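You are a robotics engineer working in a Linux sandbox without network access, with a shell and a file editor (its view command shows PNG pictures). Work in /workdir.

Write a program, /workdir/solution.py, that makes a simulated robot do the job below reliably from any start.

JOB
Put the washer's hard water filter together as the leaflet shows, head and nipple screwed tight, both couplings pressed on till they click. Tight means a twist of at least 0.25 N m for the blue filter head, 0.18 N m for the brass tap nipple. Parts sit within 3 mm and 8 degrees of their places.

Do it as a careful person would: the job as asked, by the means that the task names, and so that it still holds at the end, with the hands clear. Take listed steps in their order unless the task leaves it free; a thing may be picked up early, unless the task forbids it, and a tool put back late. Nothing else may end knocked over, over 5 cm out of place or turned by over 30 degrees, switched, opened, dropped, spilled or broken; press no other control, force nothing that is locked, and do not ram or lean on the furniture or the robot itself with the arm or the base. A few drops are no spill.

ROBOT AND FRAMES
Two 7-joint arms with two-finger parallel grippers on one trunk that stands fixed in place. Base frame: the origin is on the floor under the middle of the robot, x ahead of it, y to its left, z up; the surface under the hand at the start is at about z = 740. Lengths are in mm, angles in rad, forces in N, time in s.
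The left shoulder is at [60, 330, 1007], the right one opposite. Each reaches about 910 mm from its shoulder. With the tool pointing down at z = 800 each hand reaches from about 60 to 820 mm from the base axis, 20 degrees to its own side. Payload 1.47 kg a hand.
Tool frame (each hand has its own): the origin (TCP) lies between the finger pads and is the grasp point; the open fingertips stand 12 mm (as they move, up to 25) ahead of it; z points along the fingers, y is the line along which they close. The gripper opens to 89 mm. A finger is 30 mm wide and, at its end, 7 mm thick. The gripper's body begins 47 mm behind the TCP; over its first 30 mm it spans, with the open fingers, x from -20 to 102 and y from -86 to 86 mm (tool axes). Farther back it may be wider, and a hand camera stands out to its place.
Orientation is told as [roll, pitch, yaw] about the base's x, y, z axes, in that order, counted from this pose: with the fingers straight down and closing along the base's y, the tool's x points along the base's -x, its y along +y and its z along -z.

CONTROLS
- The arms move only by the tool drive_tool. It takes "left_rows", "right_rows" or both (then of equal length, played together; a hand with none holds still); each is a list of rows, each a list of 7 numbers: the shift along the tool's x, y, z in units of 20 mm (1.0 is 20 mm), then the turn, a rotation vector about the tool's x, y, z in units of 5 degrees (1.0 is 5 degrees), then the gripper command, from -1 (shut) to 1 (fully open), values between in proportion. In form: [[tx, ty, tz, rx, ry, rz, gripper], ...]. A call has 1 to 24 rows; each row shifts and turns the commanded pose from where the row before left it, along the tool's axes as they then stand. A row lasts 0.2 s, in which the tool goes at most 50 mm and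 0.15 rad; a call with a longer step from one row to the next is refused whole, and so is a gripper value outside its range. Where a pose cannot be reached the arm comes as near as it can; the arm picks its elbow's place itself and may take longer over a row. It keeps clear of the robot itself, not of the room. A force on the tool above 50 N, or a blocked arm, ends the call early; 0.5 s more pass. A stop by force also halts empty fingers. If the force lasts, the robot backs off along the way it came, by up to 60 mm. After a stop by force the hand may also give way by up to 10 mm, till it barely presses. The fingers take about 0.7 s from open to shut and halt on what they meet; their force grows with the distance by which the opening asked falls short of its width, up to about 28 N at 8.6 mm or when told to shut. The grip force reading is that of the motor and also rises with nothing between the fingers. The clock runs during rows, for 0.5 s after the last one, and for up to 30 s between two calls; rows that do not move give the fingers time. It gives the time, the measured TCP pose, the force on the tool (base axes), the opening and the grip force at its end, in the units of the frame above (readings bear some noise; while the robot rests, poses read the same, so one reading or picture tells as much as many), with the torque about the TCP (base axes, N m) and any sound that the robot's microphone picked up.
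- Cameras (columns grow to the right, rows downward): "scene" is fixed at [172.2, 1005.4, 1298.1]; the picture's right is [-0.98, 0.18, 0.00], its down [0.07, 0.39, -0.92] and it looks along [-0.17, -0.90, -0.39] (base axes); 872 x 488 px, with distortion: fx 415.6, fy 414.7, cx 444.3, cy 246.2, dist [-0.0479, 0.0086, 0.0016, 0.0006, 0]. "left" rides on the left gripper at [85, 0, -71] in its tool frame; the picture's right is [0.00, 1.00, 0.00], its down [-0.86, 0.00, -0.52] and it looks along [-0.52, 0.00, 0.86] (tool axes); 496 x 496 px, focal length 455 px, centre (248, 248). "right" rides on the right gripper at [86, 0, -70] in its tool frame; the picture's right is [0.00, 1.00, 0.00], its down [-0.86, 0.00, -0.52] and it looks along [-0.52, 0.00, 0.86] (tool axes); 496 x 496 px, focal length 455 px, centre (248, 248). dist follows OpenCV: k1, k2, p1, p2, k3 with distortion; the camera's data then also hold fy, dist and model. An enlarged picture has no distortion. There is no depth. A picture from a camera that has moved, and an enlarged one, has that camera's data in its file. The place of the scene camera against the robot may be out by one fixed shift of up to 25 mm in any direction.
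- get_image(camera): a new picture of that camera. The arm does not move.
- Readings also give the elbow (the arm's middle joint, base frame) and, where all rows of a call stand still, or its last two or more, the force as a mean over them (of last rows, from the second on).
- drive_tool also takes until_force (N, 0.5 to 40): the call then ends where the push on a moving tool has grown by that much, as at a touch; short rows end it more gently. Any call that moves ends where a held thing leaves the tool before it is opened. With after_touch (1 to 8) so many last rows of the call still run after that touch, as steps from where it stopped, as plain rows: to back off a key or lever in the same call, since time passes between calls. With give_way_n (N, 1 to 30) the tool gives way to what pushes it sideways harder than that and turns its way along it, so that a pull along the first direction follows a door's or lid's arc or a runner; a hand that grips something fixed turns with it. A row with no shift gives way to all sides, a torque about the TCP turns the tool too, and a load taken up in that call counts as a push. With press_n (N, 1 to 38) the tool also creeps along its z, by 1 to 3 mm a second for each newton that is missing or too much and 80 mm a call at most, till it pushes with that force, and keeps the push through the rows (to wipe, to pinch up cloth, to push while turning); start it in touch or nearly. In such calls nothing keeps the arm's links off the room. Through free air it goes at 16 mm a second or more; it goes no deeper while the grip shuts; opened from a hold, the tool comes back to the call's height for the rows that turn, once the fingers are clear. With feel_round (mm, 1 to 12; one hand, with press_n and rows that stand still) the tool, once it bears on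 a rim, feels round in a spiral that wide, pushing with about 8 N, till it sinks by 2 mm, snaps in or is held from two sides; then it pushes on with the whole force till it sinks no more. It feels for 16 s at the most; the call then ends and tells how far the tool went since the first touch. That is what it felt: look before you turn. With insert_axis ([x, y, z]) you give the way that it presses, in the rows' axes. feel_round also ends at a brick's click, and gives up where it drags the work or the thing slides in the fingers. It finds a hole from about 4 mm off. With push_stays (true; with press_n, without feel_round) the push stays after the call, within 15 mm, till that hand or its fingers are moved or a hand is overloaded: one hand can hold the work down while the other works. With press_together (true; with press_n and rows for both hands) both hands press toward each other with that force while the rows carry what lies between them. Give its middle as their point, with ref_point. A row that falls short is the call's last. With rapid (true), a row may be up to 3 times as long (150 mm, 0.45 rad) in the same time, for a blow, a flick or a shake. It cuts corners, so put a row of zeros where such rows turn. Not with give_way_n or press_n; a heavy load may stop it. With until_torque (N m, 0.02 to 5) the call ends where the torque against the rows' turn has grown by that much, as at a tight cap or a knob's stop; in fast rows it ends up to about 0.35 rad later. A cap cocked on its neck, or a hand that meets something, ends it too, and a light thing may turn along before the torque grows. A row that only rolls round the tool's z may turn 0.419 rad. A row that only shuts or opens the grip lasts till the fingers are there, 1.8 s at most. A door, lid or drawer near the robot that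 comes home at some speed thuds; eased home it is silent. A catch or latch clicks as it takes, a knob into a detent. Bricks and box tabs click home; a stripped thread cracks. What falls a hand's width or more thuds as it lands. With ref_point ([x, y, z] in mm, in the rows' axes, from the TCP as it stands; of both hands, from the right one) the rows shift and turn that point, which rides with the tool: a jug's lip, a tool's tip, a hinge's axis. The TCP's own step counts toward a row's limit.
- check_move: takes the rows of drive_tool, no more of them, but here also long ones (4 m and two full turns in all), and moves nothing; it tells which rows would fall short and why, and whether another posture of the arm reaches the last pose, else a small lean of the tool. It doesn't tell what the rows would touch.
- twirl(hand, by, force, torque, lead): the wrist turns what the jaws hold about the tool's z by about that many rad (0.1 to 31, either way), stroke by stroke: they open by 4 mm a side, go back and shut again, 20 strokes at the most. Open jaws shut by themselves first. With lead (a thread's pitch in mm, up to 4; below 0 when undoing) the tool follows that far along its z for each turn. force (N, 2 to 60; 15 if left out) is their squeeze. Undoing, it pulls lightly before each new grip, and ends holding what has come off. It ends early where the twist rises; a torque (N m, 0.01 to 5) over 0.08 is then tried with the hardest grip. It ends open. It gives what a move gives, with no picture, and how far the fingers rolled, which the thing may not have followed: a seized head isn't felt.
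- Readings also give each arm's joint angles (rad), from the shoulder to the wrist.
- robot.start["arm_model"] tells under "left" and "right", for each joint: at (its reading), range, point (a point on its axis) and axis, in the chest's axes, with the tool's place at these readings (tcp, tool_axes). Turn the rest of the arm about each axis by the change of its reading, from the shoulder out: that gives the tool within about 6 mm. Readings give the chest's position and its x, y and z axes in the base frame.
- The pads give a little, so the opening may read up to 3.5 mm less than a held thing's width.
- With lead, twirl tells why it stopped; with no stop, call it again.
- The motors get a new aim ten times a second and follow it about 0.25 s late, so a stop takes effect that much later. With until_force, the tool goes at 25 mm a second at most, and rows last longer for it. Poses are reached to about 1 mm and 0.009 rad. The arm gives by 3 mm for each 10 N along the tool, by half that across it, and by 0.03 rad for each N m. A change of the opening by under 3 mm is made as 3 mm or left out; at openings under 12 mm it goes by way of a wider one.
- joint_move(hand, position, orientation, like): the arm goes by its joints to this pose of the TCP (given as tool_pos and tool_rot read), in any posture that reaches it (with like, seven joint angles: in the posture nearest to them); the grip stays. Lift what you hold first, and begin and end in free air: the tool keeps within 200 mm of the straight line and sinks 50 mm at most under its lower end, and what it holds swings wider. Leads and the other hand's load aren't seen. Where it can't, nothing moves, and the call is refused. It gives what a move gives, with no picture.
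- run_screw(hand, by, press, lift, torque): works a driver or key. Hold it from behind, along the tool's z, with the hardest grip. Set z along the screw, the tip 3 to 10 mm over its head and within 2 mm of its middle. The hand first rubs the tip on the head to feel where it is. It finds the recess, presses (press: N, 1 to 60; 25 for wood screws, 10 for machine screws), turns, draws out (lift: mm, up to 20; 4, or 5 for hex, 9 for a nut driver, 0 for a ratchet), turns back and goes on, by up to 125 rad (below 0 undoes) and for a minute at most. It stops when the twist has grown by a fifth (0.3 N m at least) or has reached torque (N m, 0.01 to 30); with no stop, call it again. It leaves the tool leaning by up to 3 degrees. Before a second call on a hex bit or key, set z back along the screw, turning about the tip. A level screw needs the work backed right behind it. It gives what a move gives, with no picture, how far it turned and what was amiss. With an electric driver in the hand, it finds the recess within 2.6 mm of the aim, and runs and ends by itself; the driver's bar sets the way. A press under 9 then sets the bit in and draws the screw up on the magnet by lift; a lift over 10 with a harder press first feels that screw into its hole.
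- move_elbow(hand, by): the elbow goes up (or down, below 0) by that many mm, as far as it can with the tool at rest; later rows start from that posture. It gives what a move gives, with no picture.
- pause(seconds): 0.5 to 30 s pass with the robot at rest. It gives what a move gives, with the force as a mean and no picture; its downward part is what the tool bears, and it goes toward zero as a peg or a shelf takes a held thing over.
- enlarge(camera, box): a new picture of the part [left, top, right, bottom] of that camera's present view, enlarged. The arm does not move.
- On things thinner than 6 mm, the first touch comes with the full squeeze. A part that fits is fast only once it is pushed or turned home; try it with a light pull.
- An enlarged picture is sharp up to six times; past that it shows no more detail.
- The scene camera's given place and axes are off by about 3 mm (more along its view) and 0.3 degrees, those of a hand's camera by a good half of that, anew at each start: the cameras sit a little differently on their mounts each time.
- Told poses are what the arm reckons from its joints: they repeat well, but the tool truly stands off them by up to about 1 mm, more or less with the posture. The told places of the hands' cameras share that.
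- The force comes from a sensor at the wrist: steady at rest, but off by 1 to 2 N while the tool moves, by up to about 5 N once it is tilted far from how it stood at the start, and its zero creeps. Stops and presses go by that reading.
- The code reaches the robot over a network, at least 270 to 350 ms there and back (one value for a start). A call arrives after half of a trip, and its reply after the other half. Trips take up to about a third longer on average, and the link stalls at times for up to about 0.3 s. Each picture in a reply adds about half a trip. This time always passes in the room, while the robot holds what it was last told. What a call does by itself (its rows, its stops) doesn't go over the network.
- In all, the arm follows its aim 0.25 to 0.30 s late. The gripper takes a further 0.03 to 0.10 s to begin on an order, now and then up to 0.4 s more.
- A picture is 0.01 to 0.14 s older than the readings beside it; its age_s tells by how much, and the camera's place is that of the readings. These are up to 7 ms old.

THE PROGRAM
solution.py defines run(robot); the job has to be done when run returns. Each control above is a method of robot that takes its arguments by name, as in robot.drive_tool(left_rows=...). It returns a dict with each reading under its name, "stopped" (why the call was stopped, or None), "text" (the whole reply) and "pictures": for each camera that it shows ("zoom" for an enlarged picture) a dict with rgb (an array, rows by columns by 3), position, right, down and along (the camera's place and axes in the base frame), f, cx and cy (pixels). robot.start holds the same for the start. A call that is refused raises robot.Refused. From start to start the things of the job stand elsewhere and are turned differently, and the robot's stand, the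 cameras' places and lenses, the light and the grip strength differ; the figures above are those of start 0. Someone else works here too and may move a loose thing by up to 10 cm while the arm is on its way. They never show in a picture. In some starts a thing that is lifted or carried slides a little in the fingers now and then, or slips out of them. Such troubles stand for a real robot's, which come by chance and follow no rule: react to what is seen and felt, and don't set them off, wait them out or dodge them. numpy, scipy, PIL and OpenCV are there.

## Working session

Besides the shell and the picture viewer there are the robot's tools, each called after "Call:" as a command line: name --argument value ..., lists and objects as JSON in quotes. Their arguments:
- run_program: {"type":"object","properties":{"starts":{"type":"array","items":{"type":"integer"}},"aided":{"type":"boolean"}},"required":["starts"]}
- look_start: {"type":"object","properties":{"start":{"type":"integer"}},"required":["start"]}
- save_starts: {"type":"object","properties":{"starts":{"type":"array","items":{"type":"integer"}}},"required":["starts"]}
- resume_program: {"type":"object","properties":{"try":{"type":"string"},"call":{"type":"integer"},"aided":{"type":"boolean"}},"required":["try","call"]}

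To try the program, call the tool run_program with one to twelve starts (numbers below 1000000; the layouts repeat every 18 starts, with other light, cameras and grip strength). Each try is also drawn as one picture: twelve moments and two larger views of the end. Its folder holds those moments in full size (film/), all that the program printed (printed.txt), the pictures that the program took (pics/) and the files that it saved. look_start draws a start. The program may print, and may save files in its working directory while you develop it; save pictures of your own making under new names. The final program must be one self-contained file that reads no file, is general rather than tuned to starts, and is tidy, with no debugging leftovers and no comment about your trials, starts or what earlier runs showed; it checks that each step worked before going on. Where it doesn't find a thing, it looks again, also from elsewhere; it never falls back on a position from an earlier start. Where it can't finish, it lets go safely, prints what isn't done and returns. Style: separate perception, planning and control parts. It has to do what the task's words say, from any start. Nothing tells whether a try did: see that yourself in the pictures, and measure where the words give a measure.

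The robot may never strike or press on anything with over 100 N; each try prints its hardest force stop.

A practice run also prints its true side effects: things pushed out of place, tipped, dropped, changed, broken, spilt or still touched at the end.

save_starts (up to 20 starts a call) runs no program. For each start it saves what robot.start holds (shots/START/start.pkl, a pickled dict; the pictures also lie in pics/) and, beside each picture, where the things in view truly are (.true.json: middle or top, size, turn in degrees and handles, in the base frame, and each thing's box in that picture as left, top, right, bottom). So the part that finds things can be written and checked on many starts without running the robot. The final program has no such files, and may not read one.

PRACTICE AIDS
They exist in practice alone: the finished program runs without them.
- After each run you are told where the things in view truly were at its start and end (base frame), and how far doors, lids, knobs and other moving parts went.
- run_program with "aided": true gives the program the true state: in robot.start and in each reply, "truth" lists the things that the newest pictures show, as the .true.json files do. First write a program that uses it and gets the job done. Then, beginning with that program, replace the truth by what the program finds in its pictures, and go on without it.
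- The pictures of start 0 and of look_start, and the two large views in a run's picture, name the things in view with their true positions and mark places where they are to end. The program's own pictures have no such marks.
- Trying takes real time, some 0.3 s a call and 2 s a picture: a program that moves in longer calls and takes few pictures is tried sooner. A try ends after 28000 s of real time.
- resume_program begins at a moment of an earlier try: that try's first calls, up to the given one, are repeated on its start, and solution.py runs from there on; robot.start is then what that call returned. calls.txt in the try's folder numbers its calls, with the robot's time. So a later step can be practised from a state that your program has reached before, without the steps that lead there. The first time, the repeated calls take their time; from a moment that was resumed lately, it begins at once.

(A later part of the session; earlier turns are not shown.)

Call:
run_program --starts '[212,213,214,215,216,217,218,219,220,221,222,223]' --aided true

```text
start 212: the program ran to its end; ended at 992 s after 425 calls; force stops 0; side effects: none; picture: runs/039_start212/film.png
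truly, at the start (base frame, mm): clear filter bowl middle [363.0, -96.0, 791.0], turned -15.0 degrees; steel strainer middle [439.0, -242.0, 746.0], turned -74.0 degrees; white pleated cartridge middle [355.0, -5.0, 758.0], turned 7.0 degrees; green divider middle [508.0, -163.0, 746.0], turned -20.0 degrees; orange descaler cartridge middle [482.0, -54.0, 753.0], turned -169.0 degrees; black sealing ring middle [630.0, 86.0, 755.0], turned -117.0 degrees; red screen washer middle [581.0, -204.0, 747.0], turned -148.0 degrees; blue filter head middle [627.0, -280.0, 755.0], turned -86.0 degrees; brass tap nipple middle [608.0, -106.0, 754.0], turned -15.0 degrees; yellow hose coupling middle [335.0, -396.0, 752.0], turned -118.0 degrees; grey hose coupling middle [370.0, -199.0, 752.0], turned 150.0 degrees; wooden ring rest middle [630.0, 86.0, 746.0], turned -117.0 degrees
truly, at the end (base frame, mm): clear filter bowl middle [447.0, 98.0, 791.0], turned 77.0 degrees; steel strainer middle [443.0, 79.0, 758.0], turned -76.0 degrees; white pleated cartridge middle [443.0, 79.0, 782.0], turned 4.0 degrees; green divider middle [443.0, 79.0, 806.0], turned -26.0 degrees; orange descaler cartridge middle [443.0, 79.0, 825.0], turned -165.0 degrees; black sealing ring middle [442.0, 79.0, 828.0], turned -112.0 degrees; blue filter head middle [443.0, 79.0, 846.0], turned -96.0 degrees; brass tap nipple middle [443.0, 79.0, 872.0], turned -147.0 degrees; grey hose coupling middle [455.0, 133.0, 775.0], turned 31.0 degrees
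The filter is put together.

start 213: the program ran to its end; ended at 1128 s after 509 calls; force stops 0; side effects: none; picture: runs/039_start213/film.png
truly, at the start (base frame, mm): clear filter bowl middle [563.0, -153.0, 791.0], turned 83.0 degrees; steel strainer middle [388.0, -145.0, 746.0], turned 91.0 degrees; white pleated cartridge middle [531.0, 224.0, 758.0], turned 39.0 degrees; green divider middle [407.0, -210.0, 746.0], turned -133.0 degrees; orange descaler cartridge middle [652.0, -81.0, 753.0], turned -39.0 degrees; black sealing ring middle [646.0, 10.0, 755.0], turned -61.0 degrees; red screen washer middle [510.0, -366.0, 747.0], turned 88.0 degrees; blue filter head middle [425.0, -47.0, 755.0], turned -168.0 degrees; brass tap nipple middle [640.0, -240.0, 754.0], turned -24.0 degrees; yellow hose coupling middle [506.0, -305.0, 752.0], turned -113.0 degrees; grey hose coupling middle [645.0, -316.0, 752.0], turned -40.0 degrees; wooden ring rest middle [646.0, 10.0, 746.0], turned -61.0 degrees
truly, at the end (base frame, mm): clear filter bowl middle [447.0, 97.0, 791.0], turned 77.0 degrees; steel strainer middle [441.0, 78.0, 758.0], turned 74.0 degrees; white pleated cartridge middle [442.0, 78.0, 782.0], turned 46.0 degrees; green divider middle [442.0, 78.0, 806.0], turned -130.0 degrees; orange descaler cartridge middle [442.0, 78.0, 825.0], turned -39.0 degrees; black sealing ring middle [442.0, 79.0, 828.0], turned -57.0 degrees; blue filter head middle [442.0, 78.0, 846.0], turned -174.0 degrees; brass tap nipple middle [442.0, 78.0, 872.0], turned -47.0 degrees; yellow hose coupling middle [442.0, 78.0, 898.0], turned -44.0 degrees; grey hose coupling middle [455.0, 133.0, 775.0], turned 2.0 degrees
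Trying again: the fingers missed the steel strainer.
Trying again: the steel strainer is not where it was.
The filter is put together.

start 214: the program ran to its end; ended at 987 s after 444 calls; force stops 0; side effects: none; picture: runs/039_start214/film.png
truly, at the start (base frame, mm): clear filter bowl middle [569.0, -373.0, 791.0], turned -110.0 degrees; steel strainer middle [374.0, -199.0, 746.0], turned 130.0 degrees; white pleated cartridge middle [378.0, 74.0, 758.0], turned -22.0 degrees; green divider middle [295.0, -79.0, 746.0], turned -161.0 degrees; orange descaler cartridge middle [486.0, -158.0, 753.0], turned -66.0 degrees; black sealing ring middle [480.0, 33.0, 755.0], turned -94.0 degrees; red screen washer middle [356.0, -317.0, 747.0], turned -84.0 degrees; blue filter head middle [421.0, -69.0, 755.0], turned 68.0 degrees; brass tap nipple middle [282.0, -387.0, 754.0], turned -13.0 degrees; yellow hose coupling middle [440.0, -272.0, 752.0], turned -65.0 degrees; grey hose coupling middle [528.0, -52.0, 752.0], turned -144.0 degrees; wooden ring rest middle [480.0, 33.0, 746.0], turned -94.0 degrees; leaflet middle [795.0, -67.0, 873.0], turned -77.0 degrees
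truly, at the end (base frame, mm): clear filter bowl middle [355.0, 17.0, 791.0], turned 56.0 degrees; steel strainer middle [344.0, 1.0, 758.0], turned 58.0 degrees; white pleated cartridge middle [344.0, 1.0, 782.0], turned -44.0 degrees; green divider middle [344.0, 0.0, 806.0], turned -168.0 degrees; orange descaler cartridge middle [344.0, 1.0, 825.0], turned -72.0 degrees; black sealing ring middle [344.0, 1.0, 828.0], turned -97.0 degrees; blue filter head middle [344.0, 1.0, 846.0], turned 53.0 degrees; brass tap nipple middle [344.0, 1.0, 872.0], turned 113.0 degrees; yellow hose coupling middle [344.0, 1.0, 898.0], turned 114.0 degrees; grey hose coupling middle [376.0, 47.0, 775.0], turned 10.0 degrees; white guide roller middle [540.0, 520.0, 748.0], turned -90.0 degrees; white guide roller middle [540.0, 470.0, 748.0], turned -90.0 degrees; white guide roller middle [540.0, 420.0, 748.0], turned -90.0 degrees
Trying again: the fingers missed the green divider.
Trying again: the green divider is not where it was.
The filter is put together.

start 215: the program ran to its end; ended at 1065 s after 453 calls; force stops 0; side effects: none; picture: runs/039_start215/film.png
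truly, at the start (base frame, mm): clear filter bowl middle [402.0, -53.0, 791.0], turned -22.0 degrees; steel strainer middle [407.0, -203.0, 746.0], turned -70.0 degrees; white pleated cartridge middle [397.0, 179.0, 758.0], turned 128.0 degrees; green divider middle [495.0, 106.0, 746.0], turned 16.0 degrees; orange descaler cartridge middle [634.0, -99.0, 753.0], turned -28.0 degrees; black sealing ring middle [583.0, 34.0, 755.0], turned -98.0 degrees; red screen washer middle [604.0, -272.0, 747.0], turned -65.0 degrees; blue filter head middle [527.0, -402.0, 755.0], turned 49.0 degrees; brass tap nipple middle [476.0, -263.0, 754.0], turned -26.0 degrees; yellow hose coupling middle [557.0, -186.0, 752.0], turned 151.0 degrees; grey hose coupling middle [556.0, -114.0, 752.0], turned -76.0 degrees; wooden ring rest middle [583.0, 34.0, 746.0], turned -98.0 degrees
truly, at the end (base frame, mm): clear filter bowl middle [409.0, 151.0, 791.0], turned 75.0 degrees; steel strainer middle [404.0, 132.0, 758.0], turned -86.0 degrees; white pleated cartridge middle [404.0, 132.0, 782.0], turned 124.0 degrees; green divider middle [404.0, 132.0, 806.0], turned 17.0 degrees; orange descaler cartridge middle [404.0, 132.0, 825.0], turned -24.0 degrees; black sealing ring middle [404.0, 131.0, 828.0], turned 19.0 degrees; blue filter head middle [404.0, 132.0, 846.0], turned 38.0 degrees; yellow hose coupling middle [404.0, 132.0, 898.0], turned 75.0 degrees; grey hose coupling middle [419.0, 186.0, 775.0], turned -14.0 degrees
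Trying again: the fingers missed the orange cartridge.
Trying again: the orange cartridge is not where it was.
Trying again: the sealing ring sat askew.
The filter is put together.

start 216: the program ran to its end; ended at 992 s after 429 calls; force stops 0; side effects: none; picture: runs/039_start216/film.png
truly, at the start (base frame, mm): clear filter bowl middle [519.0, -184.0, 791.0], turned 158.0 degrees; steel strainer middle [378.0, -144.0, 746.0], turned 96.0 degrees; white pleated cartridge middle [436.0, -304.0, 758.0], turned -18.0 degrees; green divider middle [726.0, 39.0, 746.0], turned 150.0 degrees; orange descaler cartridge middle [394.0, 39.0, 753.0], turned -152.0 degrees; black sealing ring middle [543.0, -73.0, 755.0], turned -83.0 degrees; red screen washer middle [549.0, -495.0, 747.0], turned 160.0 degrees; blue filter head middle [634.0, -202.0, 755.0], turned -14.0 degrees; brass tap nipple middle [356.0, -380.0, 754.0], turned 145.0 degrees; yellow hose coupling middle [373.0, -299.0, 752.0], turned -140.0 degrees; grey hose coupling middle [439.0, -394.0, 752.0], turned -134.0 degrees; wooden ring rest middle [543.0, -73.0, 746.0], turned -83.0 degrees
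truly, at the end (base frame, mm): clear filter bowl middle [508.0, 74.0, 791.0], turned 70.0 degrees; steel strainer middle [501.0, 55.0, 758.0], turned 98.0 degrees; white pleated cartridge middle [501.0, 55.0, 782.0], turned -22.0 degrees; green divider middle [501.0, 55.0, 806.0], turned 148.0 degrees; orange descaler cartridge middle [501.0, 55.0, 825.0], turned -157.0 degrees; black sealing ring middle [502.0, 55.0, 828.0], turned -78.0 degrees; blue filter head middle [501.0, 55.0, 846.0], turned -27.0 degrees; grey hose coupling middle [520.0, 108.0, 775.0], turned -77.0 degrees
The filter is put together.

start 217: the program ran to its end; ended at 957 s after 412 calls; force stops 0; side effects: none; picture: runs/039_start217/film.png
truly, at the start (base frame, mm): clear filter bowl middle [410.0, -29.0, 791.0], turned 119.0 degrees; steel strainer middle [657.0, -140.0, 746.0], turned -144.0 degrees; white pleated cartridge middle [466.0, 210.0, 758.0], turned -83.0 degrees; green divider middle [405.0, -309.0, 746.0], turned -61.0 degrees; orange descaler cartridge middle [448.0, 105.0, 753.0], turned 14.0 degrees; black sealing ring middle [554.0, 54.0, 755.0], turned -90.0 degrees; red screen washer middle [561.0, -92.0, 747.0], turned -81.0 degrees; blue filter head middle [521.0, -156.0, 755.0], turned -173.0 degrees; brass tap nipple middle [390.0, -167.0, 754.0], turned -122.0 degrees; yellow hose coupling middle [489.0, -326.0, 752.0], turned -106.0 degrees; grey hose coupling middle [615.0, -241.0, 752.0], turned -144.0 degrees; wooden ring rest middle [554.0, 54.0, 746.0], turned -90.0 degrees
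truly, at the end (base frame, mm): clear filter bowl middle [430.0, -25.0, 791.0], turned 74.0 degrees; steel strainer middle [425.0, -44.0, 758.0], turned -136.0 degrees; white pleated cartridge middle [424.0, -44.0, 782.0], turned -101.0 degrees; green divider middle [425.0, -44.0, 806.0], turned -63.0 degrees; orange descaler cartridge middle [425.0, -44.0, 825.0], turned 12.0 degrees; black sealing ring middle [424.0, -45.0, 828.0], turned -88.0 degrees; red screen washer middle [425.0, -44.0, 857.0], turned -91.0 degrees; blue filter head middle [424.0, -44.0, 846.0], turned -179.0 degrees; grey hose coupling middle [440.0, 10.0, 775.0], turned -178.0 degrees
The filter is put together.

start 218: the program ran to its end; ended at 902 s after 402 calls; force stops 0; side effects: none; picture: runs/039_start218/film.png
truly, at the start (base frame, mm): clear filter bowl middle [487.0, -245.0, 791.0], turned -97.0 degrees; steel strainer middle [621.0, -30.0, 746.0], turned 12.0 degrees; white pleated cartridge middle [395.0, 6.0, 758.0], turned 134.0 degrees; green divider middle [518.0, 36.0, 746.0], turned 99.0 degrees; orange descaler cartridge middle [634.0, 185.0, 753.0], turned 106.0 degrees; black sealing ring middle [610.0, 77.0, 755.0], turned -82.0 degrees; red screen washer middle [549.0, -69.0, 747.0], turned -42.0 degrees; blue filter head middle [678.0, -250.0, 755.0], turned -15.0 degrees; brass tap nipple middle [679.0, -73.0, 754.0], turned 85.0 degrees; yellow hose coupling middle [501.0, -346.0, 752.0], turned 24.0 degrees; grey hose coupling middle [394.0, -89.0, 752.0], turned 152.0 degrees; wooden ring rest middle [610.0, 77.0, 746.0], turned -82.0 degrees; leaflet middle [863.0, -98.0, 873.0], turned -86.0 degrees
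truly, at the end (base frame, mm): clear filter bowl middle [447.0, 137.0, 791.0], turned 72.0 degrees; steel strainer middle [441.0, 118.0, 758.0], turned 18.0 degrees; white pleated cartridge middle [441.0, 118.0, 782.0], turned 131.0 degrees; green divider middle [441.0, 118.0, 806.0], turned 101.0 degrees; orange descaler cartridge middle [441.0, 118.0, 825.0], turned 102.0 degrees; black sealing ring middle [441.0, 117.0, 828.0], turned -80.0 degrees; red screen washer middle [441.0, 118.0, 857.0], turned -46.0 degrees; blue filter head middle [441.0, 118.0, 846.0], turned -23.0 degrees; brass tap nipple middle [441.0, 118.0, 872.0], turned -131.0 degrees; yellow hose coupling middle [441.0, 118.0, 898.0], turned 83.0 degrees; grey hose coupling middle [458.0, 171.0, 775.0], turned 148.0 degrees
Trying again: no clear way for the left hand.
Trying again: no clear way for the left hand.
Trying again: no clear way for the left hand.
The filter is put together.

start 219: the program ran to its end; ended at 976 s after 435 calls; force stops 0; side effects: none; picture: runs/039_start219/film.png
truly, at the start (base frame, mm): clear filter bowl middle [427.0, -190.0, 791.0], turned 178.0 degrees; steel strainer middle [597.0, -159.0, 746.0], turned -6.0 degrees; white pleated cartridge middle [421.0, 139.0, 758.0], turned 92.0 degrees; green divider middle [458.0, 62.0, 746.0], turned -132.0 degrees; orange descaler cartridge middle [541.0, 236.0, 753.0], turned -10.0 degrees; black sealing ring middle [571.0, 31.0, 755.0], turned -74.0 degrees; red screen washer middle [475.0, -271.0, 747.0], turned -19.0 degrees; blue filter head middle [404.0, -81.0, 755.0], turned -97.0 degrees; brass tap nipple middle [616.0, -211.0, 754.0], turned 177.0 degrees; yellow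 hose coupling middle [438.0, -383.0, 752.0], turned 170.0 degrees; grey hose coupling middle [586.0, -359.0, 752.0], turned -152.0 degrees; wooden ring rest middle [571.0, 31.0, 746.0], turned -74.0 degrees; leaflet middle [825.0, -19.0, 873.0], turned -70.0 degrees; white guide roller middle [590.0, 420.0, 748.0], turned -90.0 degrees
truly, at the end (base frame, mm): clear filter bowl middle [415.0, -188.0, 791.0], turned 53.0 degrees; steel strainer middle [403.0, -204.0, 758.0], turned 0.0 degrees; white pleated cartridge middle [403.0, -204.0, 782.0], turned 84.0 degrees; green divider middle [403.0, -204.0, 806.0], turned -147.0 degrees; orange descaler cartridge middle [403.0, -204.0, 825.0], turned -21.0 degrees; black sealing ring middle [403.0, -205.0, 828.0], turned -78.0 degrees; blue filter head middle [403.0, -204.0, 846.0], turned -111.0 degrees; brass tap nipple middle [403.0, -204.0, 872.0], turned 33.0 degrees; yellow hose coupling middle [403.0, -204.0, 898.0], turned 101.0 degrees; grey hose coupling middle [437.0, -159.0, 775.0], turned -170.0 degrees
Trying again: the filter bowl is not where it was.
The filter is put together.

start 220: the program ran to its end; ended at 1018 s after 457 calls; force stops 0; side effects: none; picture: runs/039_start220/film.png
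truly, at the start (base frame, mm): clear filter bowl middle [603.0, -294.0, 791.0], turned -89.0 degrees; steel strainer middle [609.0, -168.0, 746.0], turned 10.0 degrees; white pleated cartridge middle [487.0, -291.0, 758.0], turned -59.0 degrees; green divider middle [670.0, -218.0, 746.0], turned -1.0 degrees; orange descaler cartridge middle [504.0, -206.0, 753.0], turned 176.0 degrees; black sealing ring middle [652.0, -1.0, 755.0], turned -69.0 degrees; red screen washer middle [693.0, -492.0, 747.0], turned 164.0 degrees; blue filter head middle [510.0, -437.0, 755.0], turned 42.0 degrees; brass tap nipple middle [756.0, -292.0, 754.0], turned -52.0 degrees; yellow hose coupling middle [476.0, -41.0, 752.0], turned 95.0 degrees; grey hose coupling middle [517.0, -141.0, 752.0], turned -164.0 degrees; wooden ring rest middle [652.0, -1.0, 746.0], turned -69.0 degrees
truly, at the end (base frame, mm): clear filter bowl middle [520.0, 77.0, 791.0], turned 80.0 degrees; steel strainer middle [516.0, 58.0, 758.0], turned 27.0 degrees; white pleated cartridge middle [517.0, 57.0, 782.0], turned -56.0 degrees; green divider middle [517.0, 57.0, 806.0], turned 4.0 degrees; orange descaler cartridge middle [517.0, 57.0, 825.0], turned -177.0 degrees; black sealing ring middle [517.0, 57.0, 828.0], turned -56.0 degrees; blue filter head middle [516.0, 58.0, 846.0], turned 35.0 degrees; brass tap nipple middle [516.0, 58.0, 872.0], turned 105.0 degrees; yellow hose coupling middle [516.0, 58.0, 898.0], turned 84.0 degrees; grey hose coupling middle [526.0, 113.0, 775.0], turned -97.0 degrees
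The filter is put together.

start 221: the program ran to its end; ended at 967 s after 419 calls; force stops 0; side effects: none; picture: runs/039_start221/film.png
truly, at the start (base frame, mm): clear filter bowl middle [700.0, -211.0, 791.0], turned -115.0 degrees; steel strainer middle [650.0, 156.0, 746.0], turned -124.0 degrees; white pleated cartridge middle [703.0, 90.0, 758.0], turned 7.0 degrees; green divider middle [539.0, -118.0, 746.0], turned -80.0 degrees; orange descaler cartridge middle [646.0, 245.0, 753.0], turned -144.0 degrees; black sealing ring middle [754.0, -6.0, 755.0], turned -72.0 degrees; red screen washer middle [563.0, -385.0, 747.0], turned 87.0 degrees; blue filter head middle [615.0, -41.0, 755.0], turned 134.0 degrees; brass tap nipple middle [500.0, -218.0, 754.0], turned 157.0 degrees; yellow hose coupling middle [605.0, -133.0, 752.0], turned -81.0 degrees; grey hose coupling middle [603.0, -428.0, 752.0], turned -145.0 degrees; wooden ring rest middle [754.0, -6.0, 746.0], turned -72.0 degrees
truly, at the end (base frame, mm): clear filter bowl middle [524.0, 59.0, 791.0], turned 70.0 degrees; steel strainer middle [517.0, 40.0, 758.0], turned -146.0 degrees; white pleated cartridge middle [517.0, 40.0, 782.0], turned 7.0 degrees; green divider middle [517.0, 40.0, 806.0], turned -83.0 degrees; orange descaler cartridge middle [517.0, 40.0, 825.0], turned -146.0 degrees; black sealing ring middle [517.0, 41.0, 828.0], turned -75.0 degrees; blue filter head middle [517.0, 40.0, 846.0], turned 117.0 degrees; yellow hose coupling middle [517.0, 40.0, 898.0], turned 104.0 degrees; grey hose coupling middle [536.0, 93.0, 775.0], turned 73.0 degrees
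The filter is put together.

start 222: the program ran to its end; ended at 890 s after 379 calls; force stops 0; side effects: none; picture: runs/039_start222/film.png
truly, at the start (base frame, mm): clear filter bowl middle [630.0, -109.0, 791.0], turned -92.0 degrees; steel strainer middle [452.0, -100.0, 746.0], turned 119.0 degrees; white pleated cartridge middle [676.0, -233.0, 758.0], turned -46.0 degrees; green divider middle [581.0, 12.0, 746.0], turned -169.0 degrees; orange descaler cartridge middle [466.0, -175.0, 753.0], turned -162.0 degrees; black sealing ring middle [700.0, 13.0, 755.0], turned -91.0 degrees; red screen washer middle [508.0, -76.0, 747.0], turned -164.0 degrees; blue filter head middle [661.0, -382.0, 755.0], turned -74.0 degrees; brass tap nipple middle [543.0, -197.0, 754.0], turned -12.0 degrees; yellow hose coupling middle [708.0, -163.0, 752.0], turned 178.0 degrees; grey hose coupling middle [454.0, -358.0, 752.0], turned 86.0 degrees; wooden ring rest middle [700.0, 13.0, 746.0], turned -91.0 degrees
truly, at the end (base frame, mm): clear filter bowl middle [486.0, 83.0, 791.0], turned 74.0 degrees; steel strainer middle [481.0, 64.0, 758.0], turned 117.0 degrees; white pleated cartridge middle [481.0, 64.0, 782.0], turned -44.0 degrees; green divider middle [481.0, 64.0, 806.0], turned -175.0 degrees; orange descaler cartridge middle [481.0, 64.0, 825.0], turned -133.0 degrees; black sealing ring middle [480.0, 65.0, 828.0], turned -90.0 degrees; red screen washer middle [480.0, 64.0, 857.0], turned -165.0 degrees; blue filter head middle [481.0, 64.0, 846.0], turned -85.0 degrees; brass tap nipple middle [481.0, 64.0, 872.0], turned -75.0 degrees; yellow hose coupling middle [481.0, 64.0, 898.0], turned 72.0 degrees; grey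 hose coupling middle [496.0, 118.0, 775.0], turned 167.0 degrees
The filter is put together.

start 223: the program ran to its end; ended at 1113 s after 489 calls; force stops 0; side effects: none; picture: runs/039_start223/film.png
truly, at the start (base frame, mm): clear filter bowl middle [551.0, -101.0, 791.0], turned 41.0 degrees; steel strainer middle [428.0, -184.0, 746.0], turned 60.0 degrees; white pleated cartridge middle [589.0, 191.0, 758.0], turned -177.0 degrees; green divider middle [382.0, 59.0, 746.0], turned -66.0 degrees; orange descaler cartridge middle [669.0, -173.0, 753.0], turned 135.0 degrees; black sealing ring middle [717.0, 7.0, 755.0], turned -120.0 degrees; red screen washer middle [373.0, -126.0, 747.0], turned 120.0 degrees; blue filter head middle [537.0, 30.0, 755.0], turned 124.0 degrees; brass tap nipple middle [748.0, -89.0, 754.0], turned 107.0 degrees; yellow hose coupling middle [558.0, -245.0, 752.0], turned 148.0 degrees; grey hose coupling middle [549.0, -403.0, 752.0], turned 104.0 degrees
truly, at the end (base frame, mm): clear filter bowl middle [438.0, -39.0, 791.0], turned 66.0 degrees; steel strainer middle [430.0, -58.0, 758.0], turned 61.0 degrees; white pleated cartridge middle [430.0, -57.0, 782.0], turned -119.0 degrees; green divider middle [430.0, -57.0, 806.0], turned -71.0 degrees; orange descaler cartridge middle [430.0, -57.0, 825.0], turned 133.0 degrees; black sealing ring middle [430.0, -57.0, 828.0], turned -129.0 degrees; red screen washer middle [430.0, -56.0, 857.0], turned 123.0 degrees; blue filter head middle [430.0, -57.0, 846.0], turned 117.0 degrees; brass tap nipple middle [430.0, -57.0, 872.0], turned 56.0 degrees; yellow hose coupling middle [430.0, -57.0, 898.0], turned 83.0 degrees; grey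 hose coupling middle [453.0, -6.0, 775.0], turned 141.0 degrees
Trying again: the white cartridge does not go into its seat.
The filter is put together.
```

```bash
cd /workdir; grep -E "TROUBLE|REFUSED|TAKE_OFF|SMOOTH|TAMP|PRESS_AG|MAKE_ROOM|CRASH|END" runs/039_*/log.txt | cut -c10-200; grep "PEER screen" runs/039_*/log.txt | cut -c10-; sed -i 's/<26/<39/' /tmp/bias.py; python3 /tmp/bias.py; ls runs/039_start212; tail -5 runs/039_start212/printed.txt
```

```text
start212/log.txt: 336  815.1 REFUSED joint_move right [ 469.5 -136.4  835. ] [  0.   56.7 -60. ] [ 0.1  0.5  0.   2.   0.9  1.4 -2.5] it found no way there; nothing moved
start212/log.txt: 336  815.1 REFUSED joint_move right [ 469.5 -136.4  875. ] [  0.   56.7 -60. ] [ 0.   0.4  0.   2.   0.8  1.4 -2.5] it found no way there; nothing moved
start212/log.txt: 337  817.9 REFUSED joint_move right [ 469.5 -136.4  799.4] [  0.   56.7 -60. ] [ 0.1  0.6  0.   2.   0.9  1.3 -2.6] it found no way there; nothing moved
start212/log.txt: 337  817.9 REFUSED joint_move right [ 469.5 -136.4  925. ] [  0.   56.7 -60. ] [ 0.   0.3  0.   2.   0.8  1.5 -2.4] it found no way there; nothing moved
start212/log.txt: 385  923.6 REFUSED joint_move right [ 489.  -135.6  835. ] [  0.   56.1 -60. ] [ 0.1  0.5  0.   1.9  0.8  1.4 -2.5] it found no way there; nothing moved
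start212/log.txt: 385  923.6 REFUSED joint_move right [ 489.  -135.6  875. ] [  0.   56.1 -60. ] [ 0.   0.5  0.   1.9  0.8  1.5 -2.5] it found no way there; nothing moved
start212/log.txt: 386  926.2 REFUSED joint_move right [ 489.  -135.6  799. ] [  0.   56.1 -60. ] [ 0.1  0.6  0.   1.9  0.9  1.3 -2.6] it found no way there; nothing moved
start212/log.txt: 386  926.2 REFUSED joint_move right [ 489.  -135.6  925. ] [  0.   56.1 -60. ] [ 0.   0.4  0.   1.9  0.8  1.5 -2.4] it found no way there; nothing moved
start212/log.txt: 417  991.7 END 10 cpu 70
start213/log.txt:  65  136.9 TROUBLE Trouble the fingers missed the steel strainer
start213/log.txt:  69  146.5 TROUBLE Trouble the steel strainer is not where it was
start213/log.txt:  70  150.1 MAKE_ROOM steel strainer
start213/log.txt: 302  649.6 REFUSED joint_move right [ 508.1 -114.1  835. ] [  0.   57.2 -60. ] [ 0.1  0.6  0.   1.8  0.9  1.4 -2.5] it found no way there; nothing moved
start213/log.txt: 302  649.6 REFUSED joint_move right [ 508.1 -114.1  875. ] [  0.   57.2 -60. ] [ 0.1  0.5  0.   1.8  0.9  1.5 -2.4] it found no way there; nothing moved
start213/log.txt: 303  652.2 REFUSED joint_move right [ 508.1 -114.1  798.2] [  0.   57.2 -60. ] [ 0.1  0.7  0.   1.8  0.9  1.4 -2.5] it found no way there; nothing moved
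start213/log.txt: 303  652.2 REFUSED joint_move right [ 508.1 -114.1  925. ] [  0.   57.2 -60. ] [ 0.1  0.4  0.   1.8  0.9  1.5 -2.3] it found no way there; nothing moved
start213/log.txt: 377  877.5 REFUSED joint_move right [ 509.  -115.6  835. ] [  0.   55.1 -60. ] [ 0.1  0.6  0.   1.8  0.9  1.4 -2.5] it found no way there; nothing moved
start213/log.txt: 377  877.5 REFUSED joint_move right [ 509.  -115.6  875. ] [  0.   55.1 -60. ] [ 0.1  0.5  0.   1.8  0.8  1.4 -2.4] it found no way there; nothing moved
start213/log.txt: 378  880.1 REFUSED joint_move right [ 509.  -115.6  800.6] [  0.   55.1 -60. ] [ 0.1  0.7  0.   1.8  0.9  1.3 -2.5] it found no way there; nothing moved
start213/log.txt: 434  992.4 REFUSED joint_move right [ 509.4 -136.4  835. ] [  0.   55.3 -60. ] [ 0.   0.6  0.   1.8  0.8  1.4 -2.5] it found no way there; nothing moved
start213/log.txt: 434  992.4 REFUSED joint_move right [ 509.4 -136.4  875. ] [  0.   55.3 -60. ] [ 0.   0.5  0.   1.8  0.8  1.5 -2.4] it found no way there; nothing moved
start213/log.txt: 435  995.0 REFUSED joint_move right [ 509.4 -136.4  800. ] [  0.   55.3 -60. ] [ 0.1  0.7  0.   1.8  0.8  1.4 -2.5] it found no way there; nothing moved
start213/log.txt: 465 1053.8 PRESS_AGAIN grey coupling grey coupling@[457.2 134.4 779.2] t0 h75
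start213/log.txt: 481 1088.4 PRESS_AGAIN grey coupling grey coupling@[453.  131.2 779.6] t0 h81
start213/log.txt: 499 1128.2 END 10 cpu 78
start214/log.txt: 114  221.6 TROUBLE Trouble the fingers missed the green divider
start214/log.txt: 118  230.0 TROUBLE Trouble the green divider is not where it was
start214/log.txt: 119  233.6 MAKE_ROOM green divider
start214/log.txt: 412  926.6 REFUSED joint_move right [ 529.  -115.7  835. ] [ -0.  51. -60.] [ 0.1  0.6  0.   1.8  0.8  1.4 -2.4] it found no way there; nothing moved
start214/log.txt: 412  926.6 REFUSED joint_move right [ 529.  -115.7  875. ] [ -0.  51. -60.] [ 0.1  0.5  0.   1.7  0.8  1.4 -2.4] it found no way there; nothing moved
start214/log.txt: 442  987.3 END 10 cpu 68
start215/log.txt: 129  256.6 TROUBLE Trouble the fingers missed the orange cartridge
start215/log.txt: 133  265.5 TROUBLE Trouble the orange cartridge is not where it was
start215/log.txt: 134  269.4 MAKE_ROOM orange cartridge
start215/log.txt: 193  384.1 SMOOTH_DOWN sealing ring sealing ring@[402.3 137.4 837.4] t23 h60
start215/log.txt: 205  408.8 TAKE_OFF sealing ring sealing ring@[403.7 137.2 837.3] t21 h60
start215/log.txt: 220  439.8 TROUBLE Trouble the sealing ring sat askew
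start215/log.txt: 380  916.7 REFUSED joint_move right [ 560.  -282.2  835. ] [ 0.  55.8 90. ] [ 0.5  0.6  0.   1.8 -0.9  1.4  2.5] it found no way there; nothing moved
start215/log.txt: 380  916.7 REFUSED joint_move right [ 560.  -282.2  875. ] [ 0.  55.8 90. ] [ 0.5  0.5  0.   1.8 -0.8  1.5  2.4] it found no way there; nothing moved
start215/log.txt: 381  919.6 REFUSED joint_move right [ 560.  -282.2  799.2] [ 0.  55.8 90. ] [ 0.4  0.7  0.   1.8 -0.9  1.4  2.5] it found no way there; nothing moved
start215/log.txt: 450 1064.7 END 10 cpu 76
start216/log.txt: 172  323.4 SMOOTH_DOWN sealing ring sealing ring@[498.5  56.6 837. ] t13 h90
start216/log.txt: 392  915.2 REFUSED joint_move right [ 549.4 -216.2  835. ] [  0.   56.9 -60. ] [-0.1  0.7  0.   1.6  0.7  1.6 -2.5] it found no way there; nothing moved
start216/log.txt: 392  915.2 REFUSED joint_move right [ 549.4 -216.2  875. ] [  0.   56.9 -60. ] [-0.1  0.7  0.   1.6  0.7  1.6 -2.5] it found no way there; nothing moved
start216/log.txt: 393  917.8 REFUSED joint_move right [ 549.4 -216.2  800. ] [  0.   56.9 -60. ] [-0.1  0.8  0.   1.6  0.7  1.5 -2.5] it found no way there; nothing moved
start216/log.txt: 426  992.2 END 10 cpu 64
start217/log.txt: 252  564.5 REFUSED joint_move right [ 507.1 -212.4  800.4] [  0.  -35.5 120. ] [0.  0.4 0.  2.  0.6 1.1 0.7] it found no way there; nothing moved
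start217/log.txt: 252  564.5 REFUSED joint_move right [ 507.1 -212.4  835. ] [  0.  -35.5 120. ] [0.  0.4 0.  2.  0.6 1.2 0.7] it found no way there; nothing moved
start217/log.txt: 253  567.2 REFUSED joint_move right [ 507.1 -212.4  800.4] [  0.  -35.5 120. ] [0.  0.4 0.  2.  0.6 1.1 0.7] it found no way there; nothing moved
start217/log.txt: 254  569.0 REFUSED joint_move right [ 507.1 -212.4  800.4] [  0.  -35.5 120. ] [0.  0.4 0.  2.  0.6 1.1 0.7] it found no way there; nothing moved
start217/log.txt: 317  779.5 REFUSED joint_move right [ 560.  -164.2  925. ] [  0.  30. -90.] [ 0.1  0.2  0.   2.   0.6  1.  -1.8] it found no way there; nothing moved
start217/log.txt: 318  781.9 REFUSED joint_move right [ 560.  -164.2  798.4] [  0.  30. -90.] [ 0.2  0.4  0.   2.1  0.8  0.7 -2. ] it found no way there; nothing moved
start217/log.txt: 326  800.9 TROUBLE Replan 
start217/log.txt: 333  812.1 REFUSED joint_move right [ 520.  -281.5  835. ] [-0.  59.5 90. ] [ 0.5  0.6  0.   1.9 -0.9  1.4  2.5] it found no way there; nothing moved
start217/log.txt: 333  812.1 REFUSED joint_move right [ 520.  -281.5  875. ] [-0.  59.5 90. ] [ 0.5  0.5  0.   1.9 -0.9  1.5  2.5] it found no way there; nothing moved
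start217/log.txt: 334  815.0 REFUSED joint_move right [ 520.  -281.5  799.2] [-0.  59.5 90. ] [ 0.5  0.6  0.   1.9 -0.9  1.4  2.6] it found no way there; nothing moved
start217/log.txt: 403  956.4 END 10 cpu 69
start218/log.txt:   0    0.0 REFUSED joint_move right [ 450.   -0. 1060.] [ 0.  0. -0.] [ 0.7  0.1  0.   1.6  0.   1.4 -2.4] it found no way there; nothing moved
start218/log.txt:   0    0.0 REFUSED joint_move right [ 450.   -0. 1060.] [   0.    0. -100.] [ 0.7  0.1  0.   1.6  0.   1.4 -0.7] it found no way there; nothing moved
start218/log.txt:   0    0.0 REFUSED joint_move right [ 450.   -0. 1060.] [   0.     0.  -162.8] [0.7 0.1 0.  1.6 0.  1.4 0.4] it found no way there; nothing moved
start218/log.txt: 333  786.2 TROUBLE NoWay no clear way for the left hand
start218/log.txt: 334  789.0 REFUSED joint_move left [ 326.8 -126.2  875. ] [   0.   55. -152.] [ 1.4  0.5  0.   1.8 -0.9  1.4  2.3] it found no way there; nothing moved
start218/log.txt: 335  791.0 REFUSED joint_move left [ 326.8 -126.2  875. ] [   0.   55. -152.] [ 1.4  0.5  0.   1.8 -0.9  1.4  2.3] it found no way there; nothing moved
start218/log.txt: 336  793.2 REFUSED joint_move left [ 326.8 -126.2  875. ] [   0.   55. -152.] [ 1.4  0.5  0.   1.8 -0.9  1.4  2.3] it found no way there; nothing moved
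start218/log.txt: 336  793.2 TROUBLE NoWay no clear way for the left hand
start218/log.txt: 336  793.2 MAKE_ROOM grey coupling
start218/log.txt: 344  806.6 REFUSED joint_move left [483.8 -69.4 835. ] [   0.    61.8 -150. ] [ 1.1  0.7  0.   1.8 -1.2  1.2  2.4] it found no way there; nothing moved
start218/log.txt: 344  806.6 REFUSED joint_move left [483.8 -69.4 875. ] [   0.    61.8 -150. ] [ 1.1  0.6  0.   1.8 -1.2  1.3  2.3] it found no way there; nothing moved
start218/log.txt: 344  806.6 REFUSED joint_move left [483.8 -69.4 925. ] [   0.    61.8 -150. ] [ 1.1  0.5  0.   1.8 -1.1  1.3  2.2] it found no way there; nothing moved
start218/log.txt: 344  806.6 REFUSED joint_move left [483.8 -69.4 985. ] [   0.    61.8 -150. ] [ 1.1  0.4  0.   1.7 -1.1  1.4  2.1] it found no way there; nothing moved
start218/log.txt: 345  810.0 REFUSED joint_move left [483.8 -69.4 798.3] [   0.    61.8 -150. ] [ 1.1  0.7  0.   1.7 -1.2  1.2  2.4] it found no way there; nothing moved
start218/log.txt: 346  811.6 REFUSED joint_move left [483.8 -69.4 798.3] [   0.    61.8 -150. ] [ 1.1  0.7  0.   1.7 -1.2  1.2  2.4] it found no way there; nothing moved
start218/log.txt: 346  811.6 TROUBLE NoWay no clear way for the left hand
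start218/log.txt: 390  902.3 END 10 cpu 61
start219/log.txt:  29   69.8 TROUBLE Trouble the filter bowl is not where it was
start219/log.txt: 333  783.4 REFUSED joint_move right [451.1  -4.5 835. ] [  0.   53.7 120. ] [ 1.   0.6  0.   1.7 -0.8  1.4  2.5] it found no way there; nothing moved
start219/log.txt: 333  783.4 REFUSED joint_move right [451.1  -4.5 875. ] [  0.   53.7 120. ] [ 1.   0.6  0.   1.7 -0.8  1.5  2.4] it found no way there; nothing moved
start219/log.txt: 334  785.9 REFUSED joint_move right [451.1  -4.5 801.5] [  0.   53.7 120. ] [ 1.   0.7  0.   1.7 -0.8  1.4  2.5] it found no way there; nothing moved
start219/log.txt: 382  880.4 REFUSED joint_move right [450.6  -3.7 835. ] [ -0.   56.8 120. ] [ 1.   0.7  0.   1.7 -0.8  1.5  2.5] it found no way there; nothing moved
start219/log.txt: 382  880.4 REFUSED joint_move right [450.6  -3.7 875. ] [ -0.   56.8 120. ] [ 1.1  0.6  0.   1.7 -0.8  1.5  2.4] it found no way there; nothing moved
start219/log.txt: 383  882.8 REFUSED joint_move right [450.6  -3.7 799.1] [ -0.   56.8 120. ] [ 1.   0.7  0.   1.7 -0.8  1.4  2.5] it found no way there; nothing moved
start219/log.txt: 412  941.3 PRESS_AGAIN grey coupling grey coupling@[ 436.9 -153.4  779.1] t0 h53
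start219/log.txt: 429  975.6 END 10 cpu 70
start220/log.txt: 245  541.1 REFUSED joint_move right [ 600.  -303.6  835. ] [ 0.  57.4 90. ] [ 0.4  0.7  0.   1.6 -0.9  1.4  2.4] it found no way there; nothing moved
start220/log.txt: 245  541.1 REFUSED joint_move right [ 600.  -303.6  875. ] [ 0.  57.4 90. ] [ 0.4  0.6  0.   1.6 -0.9  1.5  2.4] it found no way there; nothing moved
start220/log.txt: 246  543.7 REFUSED joint_move right [ 600.  -303.6  796.4] [ 0.  57.4 90. ] [ 0.4  0.8  0.   1.6 -0.9  1.4  2.5] it found no way there; nothing moved
start220/log.txt: 454 1017.9 END 10 cpu 68
start221/log.txt: 245  542.4 REFUSED joint_move right [ 593.5 -248.7  803.8] [  0.  -30.4 -60. ] [ 0.3  0.4  0.   2.  -0.8  0.7 -1.1] it found no way there; nothing moved
start221/log.txt: 246  544.7 REFUSED joint_move right [ 593.5 -248.7  803.8] [  0.  -30.4 -60. ] [ 0.3  0.4  0.   2.  -0.8  0.7 -1.1] it found no way there; nothing moved
start221/log.txt: 247  546.3 REFUSED joint_move right [ 593.5 -248.7  803.8] [  0.  -30.4 -60. ] [ 0.3  0.4  0.   2.  -0.8  0.7 -1.1] it found no way there; nothing moved
start221/log.txt: 247  546.3 REFUSED joint_move right [ 593.5 -248.7  835. ] [  0.  -30.4 -60. ] [ 0.3  0.4  0.   2.  -0.8  0.8 -1.2] it found no way there; nothing moved
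start221/log.txt: 248  548.4 REFUSED joint_move right [ 593.5 -248.7  803.8] [  0.  -30.4 -60. ] [ 0.3  0.4  0.   2.  -0.8  0.7 -1.1] it found no way there; nothing moved
start221/log.txt: 358  855.1 REFUSED joint_move right [ 600.  -280.8  835. ] [ 0.  57.7 90. ] [ 0.4  0.7  0.   1.6 -0.9  1.5  2.4] it found no way there; nothing moved
start221/log.txt: 413  966.4 END 10 cpu 64
start222/log.txt: 344  823.8 REFUSED joint_move right [ 560.  -341.1  835. ] [ 0. 56. 90.] [ 0.3  0.5  0.   1.9 -0.9  1.3  2.5] it found no way there; nothing moved
start222/log.txt: 344  823.8 REFUSED joint_move right [ 560.  -341.1  875. ] [ 0. 56. 90.] [ 0.3  0.5  0.   1.9 -0.9  1.4  2.4] it found no way there; nothing moved
start222/log.txt: 345  826.5 REFUSED joint_move right [ 560.  -341.1  799.5] [ 0. 56. 90.] [ 0.3  0.6  0.   1.9 -1.   1.3  2.5] it found no way there; nothing moved
start222/log.txt: 376  890.0 END 10 cpu 67
start223/log.txt: 180  359.2 TROUBLE Trouble the white cartridge does not go into its seat
start223/log.txt: 414  971.6 REFUSED joint_move right [ 560.  -221.7  835. ] [ 0.  56.6 90. ] [ 0.6  0.7  0.   1.6 -0.8  1.5  2.5] it found no way there; nothing moved
start223/log.txt: 414  971.6 REFUSED joint_move right [ 560.  -221.7  875. ] [ 0.  56.6 90. ] [ 0.6  0.6  0.   1.6 -0.8  1.6  2.4] it found no way there; nothing moved
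start223/log.txt: 415  974.3 REFUSED joint_move right [ 560.  -221.7  799.7] [ 0.  56.6 90. ] [ 0.6  0.8  0.   1.6 -0.8  1.5  2.5] it found no way there; nothing moved
start223/log.txt: 452 1048.5 REFUSED joint_move right [ 560.  -301.9  835. ] [ 0. 56. 90.] [ 0.4  0.6  0.   1.8 -0.9  1.4  2.5] it found no way there; nothing moved
start223/log.txt: 485 1112.5 END 10 cpu 67
start212/log.txt: 238  529.2 PEER screen washer (True, False) ([439.0, 77.0, 857.0], 0)
start213/log.txt: 283  615.0 PEER screen washer (True, False) ([440.0, 81.0, 857.0], 0)
start214/log.txt: 292  621.1 PEER screen washer (True, False) ([343.0, 0.0, 857.0], 0)
start215/log.txt: 312  694.5 PEER screen washer (True, False) ([402.0, 132.0, 857.0], 0)
start216/log.txt: 252  558.1 PEER screen washer (True, False) ([499.0, 56.0, 857.0], 0)
start217/log.txt: 243  545.9 PEER screen washer (True, False) ([422.0, -45.0, 857.0], 0)
start218/log.txt: 234  511.7 PEER screen washer (True, False) ([439.0, 117.0, 857.0], 0)
start219/log.txt: 245  534.7 PEER screen washer (True, False) ([399.0, -199.0, 857.0], 0)
start220/log.txt: 225  500.0 PEER screen washer (True, False) ([516.0, 56.0, 857.0], 0)
start221/log.txt: 237  524.6 PEER screen washer (True, False) ([514.0, 38.0, 857.0], 0)
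start222/log.txt: 238  531.3 PEER screen washer (True, False) ([477.0, 63.0, 857.0], 0)
start223/log.txt: 342  740.2 PEER screen washer (True, False) ([427.0, -59.0, 857.0], 0)
steel strainer     n12 med [ 1.17  0.02  0.06 -0.94] sd [0.78 0.57 0.53 0.68] [(1, 12)]
white cartridge    n13 med [ 0.27  0.13 -0.6  -0.64] sd [0.69 0.41 0.69 0.53] [(1, 12), (10, 1)]
green divider      n12 med [ 0.85  0.16 -0.09 -1.33] sd [0.47 0.39 0.56 0.63] [(1, 12)]
orange cartridge   n12 med [ 0.45 -0.32 -0.15 -0.59] sd [0.35 0.33 0.6  0.69] [(1, 12)]
sealing ring       n13 med [-0.23 -0.27  0.15  0.2 ] sd [0.83 0.57 0.53 0.61] [(1, 13)]
filter head        n12 med [ 0.59 -0.16 -0.36 -0.48] sd [0.67 0.57 0.4  0.48] [(1, 12)]
screen washer      n12 med [ 0.65  0.11  0.12 -0.55] sd [0.33 0.34 0.48 0.52] [(1, 11), (2, 1)]
tap nipple         n12 med [ 1.18 -0.1   0.07 -1.4 ] sd [0.56 0.42 0.5  0.51] [(1, 12)]
yellow coupling    n12 med [-0.05 -0.19 -0.57 -0.52] sd [0.48 0.47 0.74 0.54] [(1, 9), (2, 2), (3, 1)]
grey coupling      n12 med [ 0.84  0.07 -0.44 -1.2 ] sd [0.54 0.39 0.54 0.44] [(1, 10), (2, 1), (5, 1)]
calls.txt
ckpt.txt
film
film.png
fits.pkl
log.txt
pics
printed.txt
solution.py
The filter is put together.
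```

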